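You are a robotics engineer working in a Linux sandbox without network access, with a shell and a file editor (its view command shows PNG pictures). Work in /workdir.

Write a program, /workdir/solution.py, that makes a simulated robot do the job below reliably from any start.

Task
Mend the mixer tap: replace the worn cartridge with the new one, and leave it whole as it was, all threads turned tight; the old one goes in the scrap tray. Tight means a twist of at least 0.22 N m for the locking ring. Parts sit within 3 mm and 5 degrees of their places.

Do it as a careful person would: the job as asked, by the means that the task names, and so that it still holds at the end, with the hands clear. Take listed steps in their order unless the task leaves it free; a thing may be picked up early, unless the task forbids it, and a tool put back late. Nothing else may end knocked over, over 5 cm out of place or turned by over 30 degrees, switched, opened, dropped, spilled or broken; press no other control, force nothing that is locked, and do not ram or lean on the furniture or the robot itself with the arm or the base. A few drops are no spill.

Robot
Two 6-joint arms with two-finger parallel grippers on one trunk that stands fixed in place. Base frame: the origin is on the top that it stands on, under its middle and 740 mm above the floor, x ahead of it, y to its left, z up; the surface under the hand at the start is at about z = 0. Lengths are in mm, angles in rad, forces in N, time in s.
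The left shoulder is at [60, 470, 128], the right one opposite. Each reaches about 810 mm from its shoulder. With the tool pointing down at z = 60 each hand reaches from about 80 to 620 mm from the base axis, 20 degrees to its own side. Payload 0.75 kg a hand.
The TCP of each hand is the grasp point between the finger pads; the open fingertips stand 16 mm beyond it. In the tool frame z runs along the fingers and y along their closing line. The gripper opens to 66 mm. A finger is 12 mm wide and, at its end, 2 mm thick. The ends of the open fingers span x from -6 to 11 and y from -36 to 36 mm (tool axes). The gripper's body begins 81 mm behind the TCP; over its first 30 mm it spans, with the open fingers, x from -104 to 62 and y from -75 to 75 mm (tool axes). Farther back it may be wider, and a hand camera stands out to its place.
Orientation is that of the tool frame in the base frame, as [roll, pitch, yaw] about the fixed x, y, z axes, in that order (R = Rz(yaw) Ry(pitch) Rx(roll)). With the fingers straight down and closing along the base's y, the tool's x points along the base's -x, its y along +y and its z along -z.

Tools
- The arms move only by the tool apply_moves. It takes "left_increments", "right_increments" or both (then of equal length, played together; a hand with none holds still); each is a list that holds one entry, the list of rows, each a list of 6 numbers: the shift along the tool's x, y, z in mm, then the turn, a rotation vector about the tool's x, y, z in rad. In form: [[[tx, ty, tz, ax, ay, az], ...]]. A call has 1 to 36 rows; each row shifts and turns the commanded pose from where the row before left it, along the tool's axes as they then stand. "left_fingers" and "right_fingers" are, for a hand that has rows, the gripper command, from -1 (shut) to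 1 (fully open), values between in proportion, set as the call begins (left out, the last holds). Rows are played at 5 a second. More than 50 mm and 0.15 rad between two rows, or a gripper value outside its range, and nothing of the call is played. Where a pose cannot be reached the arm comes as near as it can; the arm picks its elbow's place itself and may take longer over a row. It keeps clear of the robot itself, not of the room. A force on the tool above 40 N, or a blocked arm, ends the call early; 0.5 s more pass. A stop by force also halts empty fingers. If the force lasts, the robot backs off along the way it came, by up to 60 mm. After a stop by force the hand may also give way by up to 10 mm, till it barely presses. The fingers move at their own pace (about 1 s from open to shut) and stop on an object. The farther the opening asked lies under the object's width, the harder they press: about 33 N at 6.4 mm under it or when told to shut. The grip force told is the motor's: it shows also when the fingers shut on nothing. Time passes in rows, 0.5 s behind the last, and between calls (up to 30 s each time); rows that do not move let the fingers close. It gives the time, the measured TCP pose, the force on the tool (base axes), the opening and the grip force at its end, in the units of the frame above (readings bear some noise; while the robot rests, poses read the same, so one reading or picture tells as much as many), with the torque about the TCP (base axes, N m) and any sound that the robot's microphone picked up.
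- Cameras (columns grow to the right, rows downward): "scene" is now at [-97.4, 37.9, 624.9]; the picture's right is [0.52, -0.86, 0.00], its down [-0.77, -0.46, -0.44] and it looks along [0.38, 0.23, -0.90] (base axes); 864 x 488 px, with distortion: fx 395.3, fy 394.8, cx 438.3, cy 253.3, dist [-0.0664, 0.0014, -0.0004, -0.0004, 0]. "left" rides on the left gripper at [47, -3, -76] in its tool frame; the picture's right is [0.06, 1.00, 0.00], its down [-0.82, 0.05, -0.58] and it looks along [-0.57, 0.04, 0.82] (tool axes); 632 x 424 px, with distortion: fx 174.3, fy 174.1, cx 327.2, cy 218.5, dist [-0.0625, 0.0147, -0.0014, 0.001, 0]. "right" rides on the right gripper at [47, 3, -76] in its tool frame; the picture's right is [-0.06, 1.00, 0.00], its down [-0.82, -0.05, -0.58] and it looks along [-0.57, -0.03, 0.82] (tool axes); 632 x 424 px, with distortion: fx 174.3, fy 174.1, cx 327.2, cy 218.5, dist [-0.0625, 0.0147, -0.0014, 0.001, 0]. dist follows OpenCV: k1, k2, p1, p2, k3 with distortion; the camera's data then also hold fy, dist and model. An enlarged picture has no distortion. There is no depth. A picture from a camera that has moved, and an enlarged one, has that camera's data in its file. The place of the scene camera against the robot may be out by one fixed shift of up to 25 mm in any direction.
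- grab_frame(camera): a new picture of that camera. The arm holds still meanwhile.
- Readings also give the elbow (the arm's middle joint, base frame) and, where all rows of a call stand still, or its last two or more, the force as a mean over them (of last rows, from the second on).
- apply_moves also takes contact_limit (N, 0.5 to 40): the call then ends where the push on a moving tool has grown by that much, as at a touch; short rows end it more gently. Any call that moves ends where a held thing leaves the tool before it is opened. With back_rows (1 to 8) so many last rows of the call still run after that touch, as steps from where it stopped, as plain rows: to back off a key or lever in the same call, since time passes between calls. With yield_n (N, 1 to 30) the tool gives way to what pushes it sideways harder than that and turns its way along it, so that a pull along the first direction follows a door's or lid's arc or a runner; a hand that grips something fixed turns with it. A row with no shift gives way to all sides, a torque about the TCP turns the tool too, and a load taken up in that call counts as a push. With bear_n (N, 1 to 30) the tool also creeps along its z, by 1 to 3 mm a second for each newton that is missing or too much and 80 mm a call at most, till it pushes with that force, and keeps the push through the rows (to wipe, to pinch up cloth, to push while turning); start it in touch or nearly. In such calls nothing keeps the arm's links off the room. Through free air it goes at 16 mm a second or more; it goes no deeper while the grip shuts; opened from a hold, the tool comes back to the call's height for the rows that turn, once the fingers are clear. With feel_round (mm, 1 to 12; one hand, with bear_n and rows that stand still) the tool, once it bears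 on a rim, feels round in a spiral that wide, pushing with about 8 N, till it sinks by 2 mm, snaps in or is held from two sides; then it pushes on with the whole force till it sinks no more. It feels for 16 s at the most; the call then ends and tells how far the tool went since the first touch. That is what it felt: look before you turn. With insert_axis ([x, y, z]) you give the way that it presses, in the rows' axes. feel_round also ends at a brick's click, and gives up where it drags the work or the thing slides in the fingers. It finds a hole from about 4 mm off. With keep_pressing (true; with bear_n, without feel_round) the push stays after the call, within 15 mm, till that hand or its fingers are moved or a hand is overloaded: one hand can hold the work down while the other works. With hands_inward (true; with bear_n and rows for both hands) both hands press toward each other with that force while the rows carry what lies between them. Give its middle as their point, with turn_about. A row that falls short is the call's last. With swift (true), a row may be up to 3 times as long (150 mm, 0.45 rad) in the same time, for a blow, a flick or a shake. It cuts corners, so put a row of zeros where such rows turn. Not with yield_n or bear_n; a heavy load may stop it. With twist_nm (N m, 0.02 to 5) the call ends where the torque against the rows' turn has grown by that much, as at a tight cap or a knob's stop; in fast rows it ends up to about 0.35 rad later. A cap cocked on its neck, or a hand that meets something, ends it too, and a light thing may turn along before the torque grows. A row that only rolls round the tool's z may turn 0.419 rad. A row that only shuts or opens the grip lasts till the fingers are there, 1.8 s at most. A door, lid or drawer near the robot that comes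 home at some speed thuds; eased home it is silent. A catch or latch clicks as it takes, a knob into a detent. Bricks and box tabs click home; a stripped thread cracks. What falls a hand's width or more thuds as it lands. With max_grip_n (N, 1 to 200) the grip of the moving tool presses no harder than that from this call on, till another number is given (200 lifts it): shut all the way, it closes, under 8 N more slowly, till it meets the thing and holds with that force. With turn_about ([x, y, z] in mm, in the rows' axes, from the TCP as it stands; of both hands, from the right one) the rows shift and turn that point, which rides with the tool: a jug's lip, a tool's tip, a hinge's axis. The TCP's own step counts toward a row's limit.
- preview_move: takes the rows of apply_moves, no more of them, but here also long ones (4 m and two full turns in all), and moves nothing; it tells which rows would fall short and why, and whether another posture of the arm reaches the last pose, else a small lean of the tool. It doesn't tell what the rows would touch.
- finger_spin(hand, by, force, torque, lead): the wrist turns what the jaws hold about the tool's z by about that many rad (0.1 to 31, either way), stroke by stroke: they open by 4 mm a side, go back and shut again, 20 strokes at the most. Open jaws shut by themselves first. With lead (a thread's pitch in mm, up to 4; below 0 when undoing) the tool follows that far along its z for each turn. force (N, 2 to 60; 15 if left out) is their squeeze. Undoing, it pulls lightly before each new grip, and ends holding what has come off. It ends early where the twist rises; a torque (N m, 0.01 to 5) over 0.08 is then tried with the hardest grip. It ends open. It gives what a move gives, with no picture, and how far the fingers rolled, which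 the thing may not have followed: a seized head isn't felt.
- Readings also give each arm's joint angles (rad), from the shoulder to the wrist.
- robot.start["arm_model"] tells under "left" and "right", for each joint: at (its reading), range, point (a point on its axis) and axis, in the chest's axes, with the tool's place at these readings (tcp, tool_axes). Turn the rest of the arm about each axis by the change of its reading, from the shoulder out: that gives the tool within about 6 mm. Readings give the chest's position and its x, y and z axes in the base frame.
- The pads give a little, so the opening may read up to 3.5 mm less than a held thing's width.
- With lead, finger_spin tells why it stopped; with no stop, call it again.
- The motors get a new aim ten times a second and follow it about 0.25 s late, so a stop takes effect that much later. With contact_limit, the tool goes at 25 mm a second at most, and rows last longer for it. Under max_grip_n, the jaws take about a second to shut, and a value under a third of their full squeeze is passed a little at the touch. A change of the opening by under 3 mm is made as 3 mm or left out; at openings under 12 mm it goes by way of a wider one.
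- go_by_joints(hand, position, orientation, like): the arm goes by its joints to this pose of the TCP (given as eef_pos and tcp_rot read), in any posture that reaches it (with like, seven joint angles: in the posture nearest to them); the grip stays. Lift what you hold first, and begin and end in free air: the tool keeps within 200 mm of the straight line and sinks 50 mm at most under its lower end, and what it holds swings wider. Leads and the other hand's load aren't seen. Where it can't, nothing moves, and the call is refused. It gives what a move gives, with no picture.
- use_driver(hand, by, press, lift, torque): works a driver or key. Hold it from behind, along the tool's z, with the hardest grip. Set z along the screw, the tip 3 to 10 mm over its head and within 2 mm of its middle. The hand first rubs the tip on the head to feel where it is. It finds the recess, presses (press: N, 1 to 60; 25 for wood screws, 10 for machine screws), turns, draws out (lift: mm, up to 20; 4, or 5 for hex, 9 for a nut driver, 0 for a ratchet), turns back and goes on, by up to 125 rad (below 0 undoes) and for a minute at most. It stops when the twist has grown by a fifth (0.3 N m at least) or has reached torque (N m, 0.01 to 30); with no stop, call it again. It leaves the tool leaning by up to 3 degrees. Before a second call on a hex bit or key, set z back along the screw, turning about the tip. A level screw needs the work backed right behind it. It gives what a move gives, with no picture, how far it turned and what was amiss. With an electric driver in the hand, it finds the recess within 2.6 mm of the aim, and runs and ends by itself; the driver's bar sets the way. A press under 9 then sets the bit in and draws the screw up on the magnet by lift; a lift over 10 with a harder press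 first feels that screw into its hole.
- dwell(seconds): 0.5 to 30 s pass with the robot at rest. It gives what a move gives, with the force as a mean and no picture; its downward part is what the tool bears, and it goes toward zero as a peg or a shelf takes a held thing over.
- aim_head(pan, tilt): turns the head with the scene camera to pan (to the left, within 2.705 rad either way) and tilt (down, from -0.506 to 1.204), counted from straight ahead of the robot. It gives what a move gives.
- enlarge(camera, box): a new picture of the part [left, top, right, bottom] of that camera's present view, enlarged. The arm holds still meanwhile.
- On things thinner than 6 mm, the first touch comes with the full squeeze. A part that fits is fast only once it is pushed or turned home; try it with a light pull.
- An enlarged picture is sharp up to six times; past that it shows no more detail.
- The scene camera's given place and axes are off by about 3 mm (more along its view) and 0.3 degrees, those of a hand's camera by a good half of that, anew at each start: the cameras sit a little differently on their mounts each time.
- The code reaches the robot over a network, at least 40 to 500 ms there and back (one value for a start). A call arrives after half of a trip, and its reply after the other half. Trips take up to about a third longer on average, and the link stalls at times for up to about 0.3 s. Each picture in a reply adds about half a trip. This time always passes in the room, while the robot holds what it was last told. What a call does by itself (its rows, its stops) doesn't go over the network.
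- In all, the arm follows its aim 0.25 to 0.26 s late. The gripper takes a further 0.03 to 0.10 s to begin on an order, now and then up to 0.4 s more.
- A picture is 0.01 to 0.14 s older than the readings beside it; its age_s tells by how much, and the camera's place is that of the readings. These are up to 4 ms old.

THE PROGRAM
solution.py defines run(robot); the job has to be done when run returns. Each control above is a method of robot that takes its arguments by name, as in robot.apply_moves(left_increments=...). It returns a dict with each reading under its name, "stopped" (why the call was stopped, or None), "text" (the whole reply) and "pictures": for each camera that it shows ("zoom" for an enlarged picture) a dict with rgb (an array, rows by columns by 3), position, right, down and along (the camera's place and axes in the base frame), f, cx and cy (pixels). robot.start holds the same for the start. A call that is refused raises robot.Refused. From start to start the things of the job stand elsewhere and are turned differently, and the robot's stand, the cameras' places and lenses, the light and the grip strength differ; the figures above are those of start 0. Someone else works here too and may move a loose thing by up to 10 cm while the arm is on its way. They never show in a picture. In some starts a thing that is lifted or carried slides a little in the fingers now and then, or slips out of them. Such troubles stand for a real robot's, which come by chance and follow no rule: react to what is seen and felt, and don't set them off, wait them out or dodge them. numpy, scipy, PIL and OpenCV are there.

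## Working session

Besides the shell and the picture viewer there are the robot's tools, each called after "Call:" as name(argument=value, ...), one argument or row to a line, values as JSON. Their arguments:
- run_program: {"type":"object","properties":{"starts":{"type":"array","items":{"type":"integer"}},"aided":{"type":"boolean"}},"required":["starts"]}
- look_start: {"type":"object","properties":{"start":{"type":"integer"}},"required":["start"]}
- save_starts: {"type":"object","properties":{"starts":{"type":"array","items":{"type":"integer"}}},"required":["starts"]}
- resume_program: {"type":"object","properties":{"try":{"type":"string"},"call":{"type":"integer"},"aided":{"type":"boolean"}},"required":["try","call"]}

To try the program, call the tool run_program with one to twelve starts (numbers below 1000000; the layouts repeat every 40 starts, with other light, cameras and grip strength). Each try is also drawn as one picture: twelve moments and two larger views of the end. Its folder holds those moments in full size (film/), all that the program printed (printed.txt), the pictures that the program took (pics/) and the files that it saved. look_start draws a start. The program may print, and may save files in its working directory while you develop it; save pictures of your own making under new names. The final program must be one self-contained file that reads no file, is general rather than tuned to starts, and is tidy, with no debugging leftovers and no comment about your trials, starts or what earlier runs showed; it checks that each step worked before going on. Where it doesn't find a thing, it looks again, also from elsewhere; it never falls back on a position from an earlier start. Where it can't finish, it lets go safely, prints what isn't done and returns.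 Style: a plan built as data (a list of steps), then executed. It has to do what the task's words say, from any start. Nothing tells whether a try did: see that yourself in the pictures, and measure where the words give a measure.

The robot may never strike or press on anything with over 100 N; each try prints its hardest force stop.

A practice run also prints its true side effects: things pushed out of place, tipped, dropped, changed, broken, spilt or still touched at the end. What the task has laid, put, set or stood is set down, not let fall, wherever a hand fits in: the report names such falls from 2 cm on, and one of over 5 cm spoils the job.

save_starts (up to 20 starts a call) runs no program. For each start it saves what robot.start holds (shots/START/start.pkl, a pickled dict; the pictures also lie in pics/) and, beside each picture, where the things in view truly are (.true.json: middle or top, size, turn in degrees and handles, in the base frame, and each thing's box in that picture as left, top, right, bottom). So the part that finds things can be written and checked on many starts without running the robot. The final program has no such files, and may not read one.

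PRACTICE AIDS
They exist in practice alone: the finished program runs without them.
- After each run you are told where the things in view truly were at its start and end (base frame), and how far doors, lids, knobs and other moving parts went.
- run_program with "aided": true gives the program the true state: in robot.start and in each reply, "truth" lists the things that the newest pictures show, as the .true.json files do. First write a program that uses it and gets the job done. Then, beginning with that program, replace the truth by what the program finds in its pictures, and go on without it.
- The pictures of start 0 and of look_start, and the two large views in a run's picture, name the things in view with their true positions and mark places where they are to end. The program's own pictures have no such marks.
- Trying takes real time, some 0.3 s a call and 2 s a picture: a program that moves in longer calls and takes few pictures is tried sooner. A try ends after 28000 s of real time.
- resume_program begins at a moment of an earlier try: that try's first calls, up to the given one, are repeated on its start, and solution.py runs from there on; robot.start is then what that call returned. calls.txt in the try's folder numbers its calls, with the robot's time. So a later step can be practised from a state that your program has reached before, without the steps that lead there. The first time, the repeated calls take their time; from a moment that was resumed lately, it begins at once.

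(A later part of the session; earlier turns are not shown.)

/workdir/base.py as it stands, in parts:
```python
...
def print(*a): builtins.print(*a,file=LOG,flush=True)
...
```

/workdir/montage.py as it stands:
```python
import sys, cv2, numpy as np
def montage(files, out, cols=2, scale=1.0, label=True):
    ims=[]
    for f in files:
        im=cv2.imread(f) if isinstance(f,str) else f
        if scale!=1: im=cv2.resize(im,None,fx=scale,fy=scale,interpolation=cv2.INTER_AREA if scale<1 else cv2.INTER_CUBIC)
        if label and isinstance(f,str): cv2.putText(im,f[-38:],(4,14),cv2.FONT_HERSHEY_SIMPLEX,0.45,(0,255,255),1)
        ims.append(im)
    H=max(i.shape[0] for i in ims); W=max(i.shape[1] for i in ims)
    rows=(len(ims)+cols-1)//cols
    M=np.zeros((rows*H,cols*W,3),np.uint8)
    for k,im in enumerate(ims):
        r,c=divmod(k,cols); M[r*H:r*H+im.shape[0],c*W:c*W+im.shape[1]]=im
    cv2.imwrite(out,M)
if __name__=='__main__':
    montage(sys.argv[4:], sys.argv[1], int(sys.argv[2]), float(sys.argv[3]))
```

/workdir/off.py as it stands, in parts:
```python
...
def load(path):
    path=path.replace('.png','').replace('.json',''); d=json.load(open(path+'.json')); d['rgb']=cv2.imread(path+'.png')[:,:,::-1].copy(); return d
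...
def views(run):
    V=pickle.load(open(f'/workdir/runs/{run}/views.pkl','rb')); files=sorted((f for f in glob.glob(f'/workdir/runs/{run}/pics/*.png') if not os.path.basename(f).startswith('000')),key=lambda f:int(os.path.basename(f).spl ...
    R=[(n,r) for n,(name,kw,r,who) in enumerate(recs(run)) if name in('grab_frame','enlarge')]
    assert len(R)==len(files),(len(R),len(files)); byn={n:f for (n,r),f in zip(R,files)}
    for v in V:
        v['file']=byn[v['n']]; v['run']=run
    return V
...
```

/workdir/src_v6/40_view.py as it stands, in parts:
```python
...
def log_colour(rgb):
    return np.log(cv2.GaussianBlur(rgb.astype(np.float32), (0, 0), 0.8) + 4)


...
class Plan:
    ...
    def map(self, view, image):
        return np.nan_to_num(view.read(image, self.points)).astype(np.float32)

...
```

```bash
cd /workdir; cat > t2.py <<'EOF'
from off import *
def variant(rgb,power):
    log=log_colour(rgb)
    red, yellow = log[..., 0] - log[..., 1], log[..., 1] - log[..., 2]
    likely = (log[..., 1] > 4.1) & (yellow > 0.16) & (yellow < 0.6) & (rgb.max(2) < 250)
    votes, reds, yellows = np.histogram2d(red[likely], yellow[likely], [60, 44], [[0, 0.6], [0.16, 0.6]], weights=(np.exp(log[..., 1])**2 * yellow**power)[likely])
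    votes=gaussian_filter(votes, 2)
    row, column = np.unravel_index(votes.argmax(), votes.shape)
    alike = likely & (np.hypot(red - reds[row], yellow - yellows[column]) < 0.06)
    far=np.hypot(*np.meshgrid(reds[:-1]-reds[row],yellows[:-1]-yellows[column],indexing='ij'))>0.12
    r2,c2=np.unravel_index((votes*far).argmax(), votes.shape)
    return np.median(log[alike], axis=0), (votes*far).max()/votes.max(), reds[r2], yellows[c2]
f=lambda w:'%4.0f %.2f %.2f'%(np.exp(w[0][1]),w[0][0]-w[0][1],w[0][1]-w[0][2])+' (%.2f at %.2f %.2f)'%w[1:]
for d in sorted(glob.glob('runs/02[78]_*')+glob.glob('runs/03[1-4]_*')):
    run=os.path.basename(d); V=views(run)
    for side in ('scene','left','right'):
        W=[v for v in V if v['side']==side]
        if not W: continue
        rgb=load(W[0]['file'])['rgb']; o=[variant(rgb,p) for p in (2,3,4)]
        if max(x[1] for x in o)>0.12 or np.abs(o[0][0]-o[2][0]).max()>0.15: print(run,side,' | '.join(map(f,o)))
EOF
timeout 550 python3 t2.py 2>&1 | grep -v Warn; grep -n "light\b\|\.dark\|\.bare" src/*.py | grep -v "^src/40"
```

```text
027_start167 scene  151 0.19 0.35 (0.29 at 0.10 0.16) |  147 0.19 0.36 (0.14 at 0.10 0.16) |  143 0.20 0.37 (0.07 at 0.10 0.16)
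027_start167 left  178 0.21 0.35 (0.69 at 0.11 0.16) |  172 0.21 0.35 (0.34 at 0.11 0.16) |  165 0.22 0.37 (0.16 at 0.11 0.16)
027_start168 left  159 0.24 0.36 (0.75 at 0.13 0.16) |  159 0.24 0.36 (0.37 at 0.13 0.16) |  153 0.25 0.38 (0.18 at 0.13 0.16)
027_start168 right  157 0.19 0.33 (0.18 at 0.16 0.20) |  157 0.19 0.33 (0.12 at 0.16 0.20) |  156 0.20 0.33 (0.07 at 0.16 0.20)
027_start169 right  122 0.22 0.36 (0.20 at 0.20 0.23) |  122 0.22 0.36 (0.13 at 0.20 0.23) |  122 0.22 0.36 (0.09 at 0.20 0.23)
027_start170 scene  185 0.15 0.25 (0.16 at 0.21 0.35) |  185 0.15 0.25 (0.22 at 0.21 0.35) |  155 0.17 0.31 (0.04 at 0.10 0.20)
027_start170 left  175 0.20 0.32 (0.31 at 0.26 0.39) |  131 0.23 0.34 (0.06 at 0.17 0.23) |  125 0.24 0.35 (0.11 at 0.16 0.25)
027_start171 left  176 0.19 0.34 (0.12 at 0.25 0.42) |  176 0.19 0.34 (0.16 at 0.25 0.42) |  176 0.19 0.34 (0.20 at 0.25 0.42)
027_start172 scene  133 0.16 0.32 (0.08 at 0.23 0.40) |  133 0.16 0.32 (0.10 at 0.23 0.40) |  133 0.16 0.32 (0.13 at 0.23 0.40)
027_start173 scene  180 0.16 0.28 (0.15 at 0.21 0.37) |  180 0.16 0.28 (0.19 at 0.21 0.37) |  171 0.16 0.29 (0.12 at 0.22 0.38)
027_start173 left  197 0.12 0.25 (0.33 at 0.18 0.34) |  197 0.12 0.25 (0.43 at 0.18 0.34) |  108 0.16 0.31 (0.52 at 0.06 0.23)
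028_start174 scene  139 0.18 0.30 (0.14 at 0.25 0.38) |  139 0.18 0.30 (0.17 at 0.25 0.38) |  139 0.18 0.30 (0.16 at 0.26 0.38)
028_start174 left  175 0.16 0.30 (0.08 at 0.23 0.38) |  175 0.16 0.30 (0.10 at 0.22 0.39) |  175 0.16 0.30 (0.13 at 0.22 0.39)
028_start176 left  138 0.23 0.36 (0.12 at 0.12 0.16) |  138 0.23 0.36 (0.06 at 0.13 0.16) |  138 0.23 0.36 (0.04 at 0.17 0.24)
028_start177 left  151 0.16 0.29 (0.20 at 0.20 0.38) |  151 0.16 0.29 (0.27 at 0.20 0.38) |  151 0.16 0.29 (0.27 at 0.22 0.38)
028_start177 right  148 0.24 0.37 (0.14 at 0.22 0.23) |  146 0.24 0.37 (0.10 at 0.22 0.24) |  146 0.24 0.37 (0.07 at 0.22 0.24)
028_start178 scene  172 0.23 0.34 (0.18 at 0.14 0.16) |  172 0.23 0.34 (0.10 at 0.14 0.16) |  172 0.23 0.34 (0.12 at 0.29 0.43)
028_start179 scene  116 0.24 0.36 (0.42 at 0.12 0.16) |  116 0.24 0.36 (0.20 at 0.12 0.16) |  113 0.24 0.37 (0.10 at 0.12 0.16)
028_start179 left  145 0.23 0.35 (0.73 at 0.13 0.16) |  145 0.23 0.35 (0.37 at 0.13 0.16) |  145 0.23 0.35 (0.24 at 0.29 0.44)
028_start179 right  138 0.27 0.41 (0.13 at 0.25 0.28) |  138 0.27 0.41 (0.09 at 0.25 0.28) |  138 0.27 0.41 (0.07 at 0.25 0.28)
028_start99 scene  157 0.20 0.33 (0.15 at 0.12 0.16) |  157 0.20 0.33 (0.08 at 0.12 0.16) |  157 0.20 0.33 (0.04 at 0.27 0.42)
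028_start99 left  181 0.20 0.32 (0.24 at 0.11 0.16) |  181 0.20 0.32 (0.18 at 0.25 0.41) |  180 0.20 0.33 (0.15 at 0.26 0.42)
028_start99 right  154 0.23 0.38 (0.15 at 0.13 0.16) |  155 0.23 0.38 (0.07 at 0.13 0.16) |  154 0.23 0.38 (0.05 at 0.31 0.46)
031_start121 scene  184 0.16 0.27 (0.09 at 0.23 0.35) |  184 0.16 0.27 (0.12 at 0.23 0.35) |  180 0.16 0.27 (0.09 at 0.24 0.36)
031_start121 left  173 0.19 0.28 (0.12 at 0.26 0.36) |  173 0.19 0.28 (0.15 at 0.26 0.36) |  173 0.19 0.28 (0.19 at 0.26 0.36)
031_start122 left  145 0.21 0.36 (0.45 at 0.11 0.16) |  145 0.21 0.36 (0.22 at 0.11 0.16) |  145 0.21 0.36 (0.14 at 0.28 0.44)
031_start132 scene  160 0.20 0.32 (0.09 at 0.27 0.40) |  160 0.20 0.32 (0.12 at 0.27 0.40) |  160 0.20 0.32 (0.15 at 0.27 0.40)
031_start178 scene  172 0.23 0.34 (0.18 at 0.14 0.16) |  172 0.23 0.34 (0.10 at 0.14 0.16) |  172 0.23 0.34 (0.12 at 0.29 0.43)
031_start178 left  187 0.20 0.33 (0.30 at 0.10 0.16) |  187 0.20 0.33 (0.16 at 0.10 0.16) |  175 0.20 0.33 (0.08 at 0.10 0.16)
031_start56 scene  179 0.19 0.30 (0.20 at 0.25 0.39) |  179 0.19 0.30 (0.26 at 0.25 0.39) |  145 0.21 0.36 (0.08 at 0.16 0.24)
031_start95 scene  163 0.17 0.27 (0.15 at 0.24 0.35) |  163 0.17 0.27 (0.19 at 0.24 0.35) |  163 0.17 0.27 (0.26 at 0.23 0.36)
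031_start95 left  184 0.14 0.24 (0.08 at 0.21 0.32) |  184 0.14 0.24 (0.10 at 0.21 0.32) |  184 0.14 0.24 (0.14 at 0.21 0.32)
031_start96 scene  166 0.18 0.25 (0.10 at 0.22 0.35) |  162 0.18 0.26 (0.07 at 0.22 0.36) |  147 0.19 0.30 (0.03 at 0.11 0.19)
032_start133 scene  170 0.25 0.36 (0.19 at 0.15 0.16) |  167 0.25 0.36 (0.09 at 0.15 0.16) |  154 0.26 0.40 (0.06 at 0.21 0.28)
032_start133 left  153 0.20 0.36 (0.14 at 0.15 0.24) |  153 0.20 0.36 (0.10 at 0.15 0.24) |  152 0.20 0.36 (0.12 at 0.15 0.25)
032_start134 scene  171 0.15 0.28 (0.14 at 0.21 0.37) |  171 0.15 0.28 (0.19 at 0.21 0.37) |  171 0.15 0.28 (0.25 at 0.21 0.37)
032_start134 left  204 0.14 0.26 (0.09 at 0.21 0.36) |  204 0.14 0.26 (0.12 at 0.21 0.36) |  204 0.14 0.26 (0.16 at 0.21 0.36)
032_start135 scene  149 0.18 0.30 (0.09 at 0.25 0.37) |  149 0.18 0.30 (0.12 at 0.25 0.37) |  149 0.18 0.30 (0.15 at 0.25 0.37)
032_start136 scene  151 0.19 0.31 (0.14 at 0.23 0.40) |  134 0.20 0.35 (0.05 at 0.15 0.22) |  130 0.21 0.34 (0.09 at 0.16 0.23)
032_start136 left  189 0.19 0.29 (0.53 at 0.24 0.37) |  141 0.22 0.35 (0.64 at 0.14 0.25) |  141 0.22 0.35 (0.48 at 0.14 0.25)
032_start137 scene  164 0.15 0.29 (0.15 at 0.21 0.36) |  149 0.16 0.32 (0.03 at 0.11 0.19) |  143 0.17 0.32 (0.05 at 0.12 0.20)
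032_start137 left  168 0.17 0.28 (0.35 at 0.22 0.38) |  145 0.19 0.34 (0.43 at 0.11 0.24) |  142 0.20 0.35 (0.43 at 0.11 0.25)
032_start138 left  202 0.11 0.30 (0.17 at 0.18 0.38) |  201 0.12 0.30 (0.18 at 0.18 0.39) |  201 0.12 0.30 (0.20 at 0.19 0.39)
033_start122 left  145 0.21 0.36 (0.45 at 0.11 0.16) |  145 0.21 0.36 (0.22 at 0.11 0.16) |  145 0.21 0.36 (0.14 at 0.28 0.44)
033_start138 left  203 0.11 0.30 (0.16 at 0.18 0.38) |  203 0.11 0.30 (0.21 at 0.18 0.38) |  203 0.11 0.30 (0.27 at 0.18 0.38)
033_start139 left  175 0.16 0.23 (0.12 at 0.23 0.32) |  175 0.16 0.23 (0.16 at 0.23 0.32) |  175 0.16 0.23 (0.18 at 0.23 0.33)
033_start178 scene  172 0.23 0.34 (0.18 at 0.14 0.16) |  172 0.23 0.34 (0.10 at 0.14 0.16) |  172 0.23 0.34 (0.12 at 0.29 0.43)
033_start178 left  187 0.20 0.33 (0.29 at 0.10 0.16) |  174 0.20 0.34 (0.15 at 0.10 0.16) |  165 0.20 0.35 (0.07 at 0.10 0.16)
033_start200 scene  144 0.30 0.39 (0.27 at 0.20 0.16) |  144 0.30 0.39 (0.13 at 0.20 0.17) |  144 0.30 0.39 (0.06 at 0.20 0.18)
033_start200 left  155 0.21 0.36 (0.27 at 0.12 0.16) |  155 0.21 0.36 (0.14 at 0.12 0.16) |  153 0.22 0.36 (0.09 at 0.29 0.44)
033_start56 scene  179 0.19 0.30 (0.20 at 0.25 0.39) |  179 0.19 0.30 (0.26 at 0.25 0.39) |  145 0.21 0.36 (0.08 at 0.16 0.24)
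033_start95 scene  162 0.17 0.27 (0.13 at 0.24 0.35) |  162 0.17 0.27 (0.18 at 0.23 0.36) |  162 0.17 0.27 (0.24 at 0.23 0.36)
033_start95 left  185 0.14 0.24 (0.07 at 0.21 0.32) |  185 0.14 0.24 (0.10 at 0.21 0.32) |  185 0.14 0.24 (0.13 at 0.21 0.32)
033_start96 scene  166 0.18 0.25 (0.10 at 0.22 0.35) |  162 0.18 0.26 (0.07 at 0.22 0.36) |  147 0.19 0.30 (0.03 at 0.11 0.19)
034_start20 scene  142 0.17 0.30 (0.13 at 0.25 0.38) |  142 0.17 0.30 (0.16 at 0.25 0.38) |  142 0.17 0.30 (0.21 at 0.25 0.38)
034_start21 left  170 0.15 0.19 (0.97 at 0.26 0.42) |  141 0.26 0.43 (0.48 at 0.14 0.19) |  141 0.26 0.43 (0.22 at 0.14 0.19)
034_start22 scene  172 0.18 0.33 (0.14 at 0.22 0.43) |  172 0.18 0.33 (0.18 at 0.22 0.43) |  170 0.18 0.34 (0.14 at 0.22 0.44)
034_start22 left  207 0.10 0.28 (0.17 at 0.16 0.36) |  145 0.13 0.32 (0.04 at 0.05 0.21) |  145 0.13 0.32 (0.03 at 0.05 0.21)
034_start23 left  132 0.26 0.39 (0.83 at 0.14 0.16) |  132 0.26 0.39 (0.38 at 0.14 0.16) |  128 0.26 0.40 (0.17 at 0.14 0.16)
034_start24 left  175 0.16 0.31 (0.11 at 0.23 0.41) |  175 0.16 0.31 (0.14 at 0.23 0.41) |  172 0.17 0.32 (0.14 at 0.24 0.41)
034_start25 scene  130 0.16 0.33 (0.16 at 0.23 0.40) |  130 0.16 0.33 (0.19 at 0.23 0.40) |  129 0.16 0.33 (0.13 at 0.24 0.41)
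034_start25 left  151 0.19 0.35 (0.24 at 0.10 0.16) |  151 0.19 0.35 (0.12 at 0.10 0.16) |  150 0.19 0.35 (0.08 at 0.26 0.45)
034_start26 scene  151 0.17 0.24 (0.20 at 0.24 0.32) |  151 0.17 0.24 (0.26 at 0.24 0.32) |  151 0.17 0.24 (0.35 at 0.24 0.32)
034_start26 left  165 0.20 0.28 (0.13 at 0.26 0.37) |  165 0.20 0.28 (0.17 at 0.26 0.37) |  165 0.20 0.28 (0.23 at 0.26 0.37)
034_start27 left  182 0.19 0.29 (0.10 at 0.25 0.38) |  182 0.19 0.29 (0.14 at 0.25 0.38) |  182 0.19 0.29 (0.18 at 0.25 0.38)
src/55_calib.py:7:    rough = cv2.GaussianBlur(np.abs(colours.light - cv2.GaussianBlur(colours.light, (0, 0), 1.5 * size)), (0, 0), 1.5 * size)
src/55_calib.py:8:    mean = cv2.GaussianBlur(colours.light, (0, 0), 2 * size)
src/55_calib.py:85:        light = np.log(view.rgb.mean(2, dtype=np.float32) + 20)
src/55_calib.py:88:            self.fingers = [Edges(view, self._mount(self.values), points, tangents, [light],
src/60_table.py:38:        self.plan, self.bare, self.first = Plan([250, 0], 650, 5, 0), 0, views
src/60_table.py:42:        regions = cv2.connectedComponents(low | (self.bare > 0) | near_tap)[1]
src/60_table.py:61:        bare = self._seen(views, "bare") | arm & (self.bare > 0)
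src/60_table.py:62:        self.bare = cv2.distanceTransform(cv2.morphologyEx(bare, cv2.MORPH_CLOSE, np.ones((5, 5))), cv2.DIST_L2, 5) * self.plan.cell
src/60_table.py:81:        return self.plan.read(self.bare, places)
```

```bash
cd /workdir; cat src/59_fallen.py src/60_table.py; cat dev_tail.py dev_fall.py
```

```text
FALLEN_FIT = 0.34
MIDDLE = 18.0                       # about how high the middle of a fallen part lies


def is_perched(place):
    return place[2] > BLOCK_TOP + 60


class FallenMatch(Match):
    """Lays the outline of a part that may lie any way up over a picture. It lies on the floor under a place, give or take some slack."""

    def __init__(self, view, part, place, slack):
        super().__init__(view, part)
        self.place, self.slack = place, slack

    def _over_floor(self, poses):
        return self.part.lowest(poses, is_perched(self.place)) - self.place[2] + MIDDLE

    def _contour(self, pose):
        return (values[::3] for values in self._facing(pose, self.part.contour((inverse(pose) @ self.view.pose)[:3, 3])))

    def colouring(self, poses):
        """For each pose, the share of the least fitting of the part's cores that has its colour."""
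        cells = {colour: np.clip(self.view.pixels(each_placed(poses, points)).astype(int), 0, self.view.size - 1)
                 for colour, points in self.part.cores.items()}
        return np.min([getattr(self.view.colours, colour)[at[..., 1], at[..., 0]].mean(1) for colour, at in cells.items()], axis=0)

    def fits(self, pose, poses, step):
        points, tangents = self._contour(pose)
        steps = self._steps(0.5 * step / self.grain(pose))
        worth = self._worth(steps, each_placed(poses, points), tangents @ poses[:, :3, :3].swapaxes(1, 2))
        astray = np.maximum(np.abs(self._over_floor(poses)) - self.slack, 0)
        return worth.mean(1) + 0.2 * self.colouring(poses) - 0.05 * astray

    def resting(self):
        """The part in each of its attitudes, lying on the floor with its middle over the place."""
        poses = [frame(self.place - axes @ self.part.middle, axes) for axes in self.part.attitudes]
        return np.array([raised(pose, -self._over_floor(pose)) for pose in poses])

    def scan(self, poses, shifts):
        """For each of these poses, how well the contour fits at each of these shifts from it."""
        view = self.view
        xx, xy, yy = np.moveaxis(self._steps(1.2 / self.grain(frame(self.place))), -1, 0)
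        steps = np.clip(view.pixels(self.place + shifts) - view.pixels(self.place), -400, 400).round().astype(int)
        margin = np.abs(steps).max()
        edges = np.pad(np.complex64((yy - xx - 2j * xy) / (xx + yy + 0.01)), margin)    # with twice their direction as phase
        stride = [1, edges.shape[1]]
        for pose in poses:
            points, tangents = self._contour(pose)
            pixels = view.pixels(placed(pose, points))
            along = np.complex64(unit(view.pixels(placed(pose, points + 0.1 * tangents)) - pixels) @ [1, -1j])
            cells = (np.clip(pixels.round().astype(int), 0, view.size - 1) + margin) @ stride
            yield (edges.take(cells + (steps @ stride)[:, None]) @ along ** 2).real / len(points)


class Sighting:
    """What pictures from several sides show of a part that lies any way up near a place."""

    def __init__(self, part, place, slack):
        self.part, self.place, self.slack = part, place, slack
        self.views, self.score, self.pose = [], None, None

    def add(self, hand, reach):
        """Take a picture, in which the part's middle lies within reach of the place."""
        self.views.append(hand.look(around(self.place, reach + 30 + self.part.middle[0])))

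    def _guesses(self, matches, reach):
        """For each attitude, its best pose in each picture near the place that suits them all, and a score for it."""
        poses, axis, play = matches[0].resting(), span(reach, 2), self.slack + 3
        shifts = lattice(axis, axis, [0])
        for pose, *worths in zip(poses, *(match.scan(poses, shifts) for match in matches)):
            window = np.ones((2 * (play // 2) + 1,) * 2)
            agreed = shifts[sum(cv2.dilate(worth.reshape(len(axis), -1), window) for worth in worths).argmax()]
            near = np.abs(shifts - agreed).max(1) <= play
            best = [np.where(near, worth, -1).argmax() for worth in worths]
            starts = [frame(shifts[k]) @ pose for k in best]
            yield starts, sum(worth[k] + 0.3 * match.colouring(start[None])[0] for match, worth, k, start in zip(matches, worths, best, starts))

    def _fit(self, matches, starts):
        """How well all the pictures agree on a guess, and the pose; its place is that in the last picture."""
        for _ in range(2):          # the second time, all start from the pose that most of them found
            worths, poses = zip(*(match.improved(start, 0.04) for match, start in zip(matches, starts)))
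            middles = each_placed(np.array(poses), np.array([self.part.middle]))[:, 0]
            axes = Rotation.from_matrix(np.array(poses)[:, :3, :3]).mean().as_matrix()
            usual = np.median(middles, axis=0)
            starts = [pose if length(middle - usual) < 7 else frame(usual - axes @ self.part.middle, axes) for pose, middle in zip(poses, middles)]
        scatter, height = length(middles - middles.mean(0)).max(), middles[-1, 2] - self.place[2]
        doubt = 0.02 * max(scatter - 4, 0) + 0.003 * height + 0.005 * self.slack
        return np.mean(worths) - doubt, frame(middles[-1] - axes @ self.part.middle, axes)

    def settle(self, reach):
        """Find the pose within reach of the place that fits all the pictures best. False if none fits well."""
        matches = [FallenMatch(view, self.part, self.place, self.slack) for view in self.views]
        starts, scores = map(np.array, zip(*self._guesses(matches, reach)))
        fits = []
        while len(fits) < 5 and scores.max() > -np.inf:
            fits.append(self._fit(matches, starts[scores.argmax()]))
            scores[self.part.alike(self.part.attitudes, self.part.attitudes[scores.argmax()])] = -np.inf
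        self.score, self.pose = max(fits, key=lambda fit: fit[0])
        return self.score > FALLEN_FIT and (self.pose[2, 2] < 0.9 or any(self.part.tinted(view, self.pose) for view in self.views))

# ---------------------------------------------------------------- keeping clear

TAP_BALLS = np.vstack([balls([0, 0, 60], [0, 0, 165], 26), balls([0, 0, 75], [192, 0, 124], 12),
                       balls([192, 0, 124], [192, 0, 102], 11)]
                      + [balls([-65, y, 20], [65, y, 20], 26) for y in range(-55, 56, 22)])
POST_BALLS = np.vstack([balls([0, 0, 0], [0, 0, 35], 45), balls([0, 0, 40], [-160, 0, 560], 30)])
TRAY = np.array([70.0, 50.0])       # half sizes
TRAY_FLOOR, TRAY_RIM = 4.0, 24.0
RIM_BALLS = np.vstack([balls([*TRAY * [x, y], 15], [*TRAY * [-y, x], 15], 6) for x, y in product((1, -1), (1, -1))])


def clearance(tool, opening, obstacles):
    """The least gap between the obstacles and the hand, on its way along its axis to this pose."""
    x, y, z = placed(inverse(tool), obstacles[:, :3]).T
    back = np.clip(FINGERTIP - z, 0, 97)
    fingers = [np.maximum(-2 - 0.17 * back - x, x - 9 - 0.21 * back), np.abs(y) - opening / 2 - 3 - 0.41 * back, z - FINGERTIP]
    body = [np.maximum(-104 - x, x - 62), np.abs(y) - 75, z + 81]
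    camera = [np.abs(x - 47) - 20, np.abs(y) - 22, z + 58]
    boxes = np.array([fingers, body, camera]).transpose(0, 2, 1)
    return (length(np.maximum(boxes, 0)) + np.minimum(boxes.max(2), 0) - obstacles[:, 3]).min()


def hand_height(tool):
    """How high the lowest point of the open hand is."""
    return placed(tool, np.vstack([lattice([-2, 9], [-36, 36], [FINGERTIP]), lattice([-108, 66], [-79, 79], [-78])]))[:, 2].min()


def rod_clearance(middle, direction, radius, obstacles):
    """The least gap between the obstacles and a thing that is drawn away in this direction."""
    offsets = obstacles[:, :3] - middle
    return (length(offsets - np.maximum(offsets @ direction, 0)[:, None] * direction) - obstacles[:, 3] - radius).min()


class Table:
    """Where the table top is bare, and how high the unknown things on it may stand."""

    def __init__(self, views, tap, hands):
        self.plan, self.bare, self.first = Plan([250, 0], 650, 5, 0), 0, views
        self.update(views)
        low = cv2.dilate(self._seen(views, "red", "blue"), np.ones((7, 7)))
        near_tap = np.all(np.abs(placed(inverse(tap), self.plan.points)[..., :2]) < BLOCK + 30, axis=2)
        regions = cv2.connectedComponents(low | (self.bare > 0) | near_tap)[1]
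        unknown = (regions != regions[near_tap][0]).astype(np.uint8)
        unknown = cv2.morphologyEx(unknown, cv2.MORPH_CLOSE, cv2.getStructuringElement(cv2.MORPH_ELLIPSE, (17, 17)))
        self.open = cv2.dilate(unknown, np.ones((3, 3))) == 0
        height = np.minimum(2.75 * cv2.distanceTransform(unknown, cv2.DIST_L2, 5) * self.plan.cell, 270)
        slopes = (height > 40) & (cv2.erode(height, np.ones((5, 5))) < 270)
        tops = np.dstack([self.plan.points[..., :2], height, np.full(height.shape, 4.0)])
        self.fixed = np.vstack([tops[::2, ::2][slopes[::2, ::2]], POST_BALLS, balls_at(tap, TAP_BALLS)])
        arms = np.min([hand.distance(self.plan.points) for hand in hands], axis=0) < 190
        self.from_tall = cv2.distanceTransform(((height < 200) | arms).astype(np.uint8), cv2.DIST_L2, 5) * self.plan.cell

    def _seen(self, views, *colours):
        """Where one of the pictures shows one of these colours."""
        maps = [self.plan.map(view, getattr(view.colours, colour)) for view, colour in product(views, colours)]
        return (np.max(maps, axis=0) > 0.5).astype(np.uint8)

    def update(self, views):
        """Take in new pictures. Where an arm hides the table, what was seen before holds."""
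        arm = cv2.dilate(cv2.erode(self._seen(views, "dark", "grey"), np.ones((13, 13))), np.ones((25, 25)))
        bare = self._seen(views, "bare") | arm & (self.bare > 0)
        self.bare = cv2.distanceTransform(cv2.morphologyEx(bare, cv2.MORPH_CLOSE, np.ones((5, 5))), cv2.DIST_L2, 5) * self.plan.cell

    def newcomers(self, views):
        """The places at which new pictures show something small that the first ones did not."""
        changed = False
        for view, first in zip(views, self.first):
            now, before = (np.dstack([each.read(image, self.plan.points) for image in each.colours.tones]) for each in (view, first))
            open_to_view = self.open & (view.read(view.covered | view.colours.red, self.plan.points) == 0)
            changed |= (length(now - before) > 0.3) & (length(now) > 0.3) & open_to_view
        for patch in blobs(cv2.morphologyEx(changed.astype(np.uint8), cv2.MORPH_OPEN, np.ones((3, 3))), 12):
            places = self.plan.points[0, 0] + self.plan.cell * np.pad(patch, [(0, 0), (0, 1)])
            while 12 <= len(places) < 600:
                distances = length(places - places[:, None])
                densest = np.exp(-(distances / 25) ** 2).sum(1).argmax()
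                yield places[densest]
                places = places[distances[densest] > 55]

    def room(self, places):
        """How far these places are from the nearest spot that is not bare table."""
        return self.plan.read(self.bare, places)

    def hurdle(self, places):
        """How much higher than usual the hand has to pass these places."""
        return np.clip(2.4 * (168 - self.plan.read(self.from_tall, places)), 0, 105)


def find_tray(view, near, reach):
    """The pose of the red tray within reach of a pose, or None. The picture may show only a part of it."""
    red = (view.colours.redness > 0.27) & (view.colours.yellowness < 0.12) & (view.covered == 0)
    for blob in blobs(red, 150)[:4]:
        plan = Plan(np.median(view.on_level(blob[::7], TRAY_RIM), axis=0), 170, 3, TRAY_RIM)
        votes = plan.map(view, (1.0 - view.covered) * (2.0 * red - 1))
        pose, _ = plan.best_rectangle(votes, -0.6 * votes, TRAY, 15, np.radians(np.arange(0, 180, 5)))
        inside = votes[np.all(np.abs(placed(inverse(pose), plan.points)[..., :2]) < TRAY, axis=2)]
        if np.sum(inside > 0) > 0.8 * max(np.sum(inside != 0), 0.3 * len(inside)) and length((pose - near)[:2, 3]) < reach:
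            return at_height(pose, TRAY_FLOOR)
    return None




# ================= development harness (not part of the final program)
import pickle as _pickle, sys as _sys, time as _time, traceback as _tb
np.set_printoptions(precision=2, suppress=True, linewidth=200)
_log = open('log.txt', 'w'); _G = {'n': 0, 'truth': {}, 'clock': 0, 'views': [], 'job': None, 'matches': []}
def log(*a): print(*a, file=_log, flush=True)
def _who(skip=2):
    names = []; f = _sys._getframe(skip)
    while f and f.f_code.co_name not in ('run', '_run', '<module>', 'attempt'):
        names.append(f.f_code.co_name); f = f.f_back
    return '/'.join(n for n in names[::-1] if not n.startswith('_') and not n.startswith('<'))
class _Rec:
    def __init__(s, robot):
        s._r = robot; s.start = robot.start; s.Refused = robot.Refused; s.f = open('rec.pkl', 'wb'); s.keep('start', {}, robot.start, '')
    def keep(s, name, kw, r, who):
        d = {k: v for k, v in r.items() if k != 'pictures'}
        d['pictures'] = {c: {k: v for k, v in p.items() if k != 'rgb'} for c, p in r.get('pictures', {}).items()}
        _pickle.dump((name, kw, d, who), s.f); s.f.flush(); _G['clock'] = r.get('clock', _G['clock']); _G['reply'] = r
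        if r.get('truth') and name not in ('apply_moves',):
            tr = r['truth']; lists = [tr] if isinstance(tr, list) else [v['things'] if isinstance(v, dict) else v for v in tr.values()]
            for L in lists:
                for t in L:
                    if isinstance(t, dict) and 'centre' in t: _G['truth'][t['name']] = t
    def __getattr__(s, name):
        def call(**kw):
            r = getattr(s._r, name)(**kw); _G['n'] += 1; s.keep(name, kw, r, _who())
            if name == 'preview_move' and 'every row is in reach' not in r['text']: log('   preview:', r['text'][:300])
            return r
        return call
_play0 = Hand._play
def _play(self, rows, **options):
    ok = _play0(self, rows, **options); t = self.tool; job = _G['job']; p = t[:3, 3]
    if job.tap is not None and length(p[:2] - job.tap[:2, 3]) < 40: p = placed(inverse(job.tap), p)
    log('%4d %6.1f %s %-44s p%7.1f%7.1f%7.1f tilt%4.1f q6%5.2f F%5.1f%5.1f%6.1f tw%5.2f w%5.1f %s %s' % (_G['n'], _G['clock'], self.side[0], _who()[-44:], *p, np.degrees(np.arccos(min(1, -t[2, 2]))), self.angles[5], *self.force, self.twist, self.width, self.stopped or '', self.heard[:90]))
    return ok
Hand._play = _play
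_look0 = Eye.look
def _look(self, points=None):
    view = _look0(self, points); job = _G['job']; hand = self if isinstance(self, Hand) else None; view.n = _G['n']
    _G['views'].append(dict(n=_G['n'], who=_who(2), pose=view.pose, angles=view.angles, tool=hand and hand.tool, width=hand and hand.width, mount=hand and hand.mount, side=self.side, truth=dict(_G['truth']), tap=job.tap, wood=self.wood, places={p.name: v for p, v in job.places.items()}, held=hand and hand.held))
    _pickle.dump(_G['views'], open('views.pkl', 'wb')); log('%4d        picture %s %s' % (_G['n'], self.side, _who(2)))
    return view
Eye.look = _look
def _wrap(name):
    f0 = getattr(Match, name)
    def _f(self, *a):
        t = _time.process_time(); self.share = 0; pose = f0(self, *a); guess = a[0] if name == 'standing' else a[0] @ a[1]
        _G['matches'].append(dict(n=self.view.n, kind=name, part=self.part.name, args=a, pose=pose, share=self.share, who=_who(2))); _pickle.dump(_G['matches'], open('matches.pkl', 'wb'))
        text = 'none'
        if pose is not None:
            d = inverse(guess) @ pose; text = 'at %s off %s turn %s' % (pose[:3, 3].round(1), d[:3, 3].round(1), np.degrees(rotation_vector(d)).round(1))
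            if _who(2).endswith('on_tap'): d = inverse(_G['job'].seat(self.part)) @ pose; text = 'seat %s turn %s' % (d[:3, 3].round(1), np.degrees(rotation_vector(d)).round(1))
            if name == 'in_fingers': text += ' held %s' % (inverse(a[0]) @ pose)[:3, 3].round(1)
        log('%4d        MATCH %s %s share %.2f %s (%.1f s)' % (self.view.n, _who(2), self.part.name, self.share, text, _time.process_time() - t))
        return pose
    setattr(Match, name, _f)
_wrap('standing'); _wrap('in_fingers')
_init0 = Job.__init__
def _init(self, robot): _G['job'] = self; _init0(self, robot)
Job.__init__ = _init
_ag0 = Calibration.agreeing
def _ag(c):
    a = _ag0(c)
    if len(c.sights) >= 4: log('CAL dq', np.degrees(c.values[:5]), 'mount', c.values[5:8], np.degrees(c.values[8:11]), 'lift %.1f' % c.values[14], 'tap', c.tap[:2, 3], '%.1f' % np.degrees(yaw_of(c.tap)), 'agree', a, len(c.sights))
    return a
Calibration.agreeing = _ag
_ref0 = Match.refine
def _ref(self, *a):
    pose, share = _ref0(self, *a); self.share = max(getattr(self, 'share', 0), share); return pose, share
Match.refine = _ref
_tray0 = Job.see_tray
def _tray(self, views):
    ok = _tray0(self, views); log('TRAY', len(views), ok, None if self.tray is None else (self.tray[:2, 3], round(np.degrees(yaw_of(self.tray))))); return ok
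Job.see_tray = _tray
_ti0 = Trouble.__init__
def _ti(self, *a): _ti0(self, *a); log('%4d        TROUBLE %s: %s' % (_G['n'], _who(2), a[0]))
Trouble.__init__ = _ti
_run0 = run
def run(robot):
    t = _time.time()
    try: _run0(_Rec(robot))
    except Exception: log(_tb.format_exc()); print(_tb.format_exc()[-600:])
    print('calls', _G['n'], 'clock', _G['clock'], 'real %.0f' % (_time.time() - t), 'MB', __import__('resource').getrusage(0).ru_maxrss // 1024)

# ================= development: log the recovery of fallen parts
TRUE_NAMES = {'lever': 'tap lever'}
def true_of(job, part):
    t = _G['truth'].get(TRUE_NAMES.get(part.name, part.name))
    if t is None or 'tap0' not in _G: return np.zeros(3), None
    place = np.array(t['centre'], float); place[:2] += job.tap[:2, 3] - _G['tap0']
    return place, t.get('tilt')
_fn0 = Job.find_new
def _fn(job):
    if 'locking ring' in _G['truth']: _G['tap0'] = np.array(_G['truth']['locking ring']['centre'][:2], float)
    _fn0(job)
PLAN[2] = (PLAN[2][0], _fn)
_lp0 = Job.likely_places
def _lp(self, part):
    for p in _lp0(self, part): log('%4d LIKELY %s' % (_G['n'], part.name), p.round(), 'TRUE', *true_of(self, part)); yield p
Job.likely_places = _lp
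_add0 = Sighting.add
def _add(self, hand, reach):
    _add0(self, hand, reach); self.rec = getattr(self, 'rec', []) + [(self.views[-1].n, self.place.copy(), reach)]; self.side = hand.side
Sighting.add = _add
_st0 = Sighting.settle
def _st(self, reach):
    t = _time.process_time(); ok = _st0(self, reach); pose, part = self.pose, self.part; true, tilt = true_of(_G['job'], part)
    _G['matches'].append(dict(n=self.rec[-1][0], kind='fallen', rec=self.rec, part=part.name, slack=self.slack, pose=pose, share=self.score, true=true, tilt=tilt, side=self.side, who=_who(2))); _pickle.dump(_G['matches'], open('matches.pkl', 'wb'))
    text = 'at %s tilt %.0f low %.1f err %s' % (pose[:3, 3].round(), np.degrees(np.arccos(np.clip(pose[2, 2], -1, 1))), part.lowest(pose), (placed(pose, [38, 0, 22.5] if part is LEVER else [0, 0, part.height / 2]) - true).round())
    log('%4d SEEN%d %s %s near %s score %.2f %s TRUE %s %s (%.0f s)' % (_G['n'], len(self.rec), self.side, part.name, self.place.round(), self.score, text, true.round(), tilt, _time.process_time() - t))
    return ok
Sighting.settle = _st
_fg0 = Job.fallen_grip
def _fg(self, hand, part, pose, most=4.0):
    t = _time.process_time(); grip = _fg0(self, hand, part, pose, most)
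    if grip is None: log('%4d NO GRIP %s most %.1f (%.1f s)' % (_G['n'], pose[:3, 3].round(), most, _time.process_time() - t)); return
    tool = inverse(pose) @ grip
    log('%4d GRIP%s slant %.0f side %.0f swing %.0f lean %.0f height %.1f q %s' % (_G['n'], '?' * int(most < 3), *np.degrees(np.arccos(np.clip([-grip[2, 2], np.sqrt(1 - grip[2, 1] ** 2), -tool[2, 2], part.landing(inverse(tool))[2, 2]], -1, 1))), hand_height(grip) - part.lowest(pose), hand.true.solve(grip))); return grip
Job.fallen_grip = _fg
```

```bash
cd /workdir; sed -i 's/weights=(np.exp(log\[..., 1\])\*\*2 \* yellow\*\*power)/weights=(np.exp(log[..., 1])**power[0] * yellow**power[1])/; s/for p in (2,3,4)/for p in ((2,2),(4,4),(3,4))/; s/if max(x\[1\] for x in o)>0.12 or np.abs(o\[0\]\[0\]-o\[2\]\[0\]).max()>0.15/if max(x[1] for x in o)>0.25 or max(np.abs(o[0][0]-x[0]).max() for x in o)>0.08/' t2.py; timeout 550 python3 t2.py 2>&1 | grep -v Warn
```

```text
027_start167 scene  151 0.19 0.35 (0.29 at 0.10 0.16) |  151 0.19 0.35 (0.08 at 0.10 0.16) |  147 0.19 0.36 (0.08 at 0.10 0.16)
027_start167 left  178 0.21 0.35 (0.69 at 0.11 0.16) |  178 0.21 0.35 (0.19 at 0.11 0.16) |  172 0.21 0.35 (0.17 at 0.11 0.16)
027_start168 left  159 0.24 0.36 (0.75 at 0.13 0.16) |  159 0.24 0.36 (0.23 at 0.13 0.16) |  159 0.24 0.36 (0.21 at 0.13 0.16)
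027_start170 left  175 0.20 0.32 (0.31 at 0.26 0.39) |  175 0.20 0.32 (0.21 at 0.26 0.39) |  131 0.23 0.34 (0.05 at 0.17 0.23)
027_start173 left  197 0.12 0.25 (0.33 at 0.18 0.34) |  204 0.11 0.25 (0.22 at 0.17 0.34) |  204 0.11 0.25 (0.39 at 0.17 0.34)
028_start177 left  151 0.16 0.29 (0.20 at 0.20 0.38) |  151 0.16 0.29 (0.22 at 0.20 0.38) |  151 0.16 0.29 (0.28 at 0.20 0.38)
028_start179 scene  116 0.24 0.36 (0.42 at 0.12 0.16) |  119 0.23 0.36 (0.11 at 0.12 0.16) |  119 0.23 0.36 (0.11 at 0.12 0.16)
028_start179 left  145 0.23 0.35 (0.73 at 0.13 0.16) |  145 0.23 0.35 (0.18 at 0.13 0.16) |  145 0.23 0.35 (0.18 at 0.13 0.16)
031_start122 left  145 0.21 0.36 (0.45 at 0.11 0.16) |  145 0.21 0.36 (0.12 at 0.11 0.16) |  145 0.21 0.36 (0.11 at 0.11 0.16)
031_start178 left  187 0.20 0.33 (0.30 at 0.10 0.16) |  187 0.20 0.33 (0.05 at 0.26 0.42) |  187 0.20 0.33 (0.09 at 0.26 0.42)
032_start136 left  189 0.19 0.29 (0.53 at 0.24 0.37) |  189 0.19 0.29 (0.45 at 0.24 0.37) |  141 0.22 0.35 (0.70 at 0.14 0.25)
032_start137 left  168 0.17 0.28 (0.35 at 0.22 0.38) |  194 0.15 0.29 (0.52 at 0.21 0.36) |  145 0.19 0.34 (0.48 at 0.11 0.24)
033_start122 left  145 0.21 0.36 (0.45 at 0.11 0.16) |  145 0.21 0.36 (0.12 at 0.11 0.16) |  145 0.21 0.36 (0.11 at 0.11 0.16)
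033_start178 left  187 0.20 0.33 (0.29 at 0.10 0.16) |  187 0.20 0.33 (0.06 at 0.26 0.42) |  174 0.20 0.34 (0.06 at 0.10 0.16)
033_start200 scene  144 0.30 0.39 (0.27 at 0.20 0.16) |  144 0.30 0.39 (0.05 at 0.20 0.18) |  144 0.30 0.39 (0.05 at 0.20 0.18)
033_start200 left  155 0.21 0.36 (0.27 at 0.12 0.16) |  155 0.21 0.36 (0.06 at 0.12 0.16) |  155 0.21 0.36 (0.09 at 0.28 0.43)
034_start21 left  170 0.15 0.19 (0.97 at 0.26 0.42) |  144 0.25 0.42 (0.34 at 0.14 0.19) |  141 0.26 0.43 (0.28 at 0.14 0.19)
034_start23 left  132 0.26 0.39 (0.83 at 0.14 0.16) |  168 0.23 0.35 (0.31 at 0.27 0.43) |  132 0.26 0.39 (0.20 at 0.14 0.16)
```

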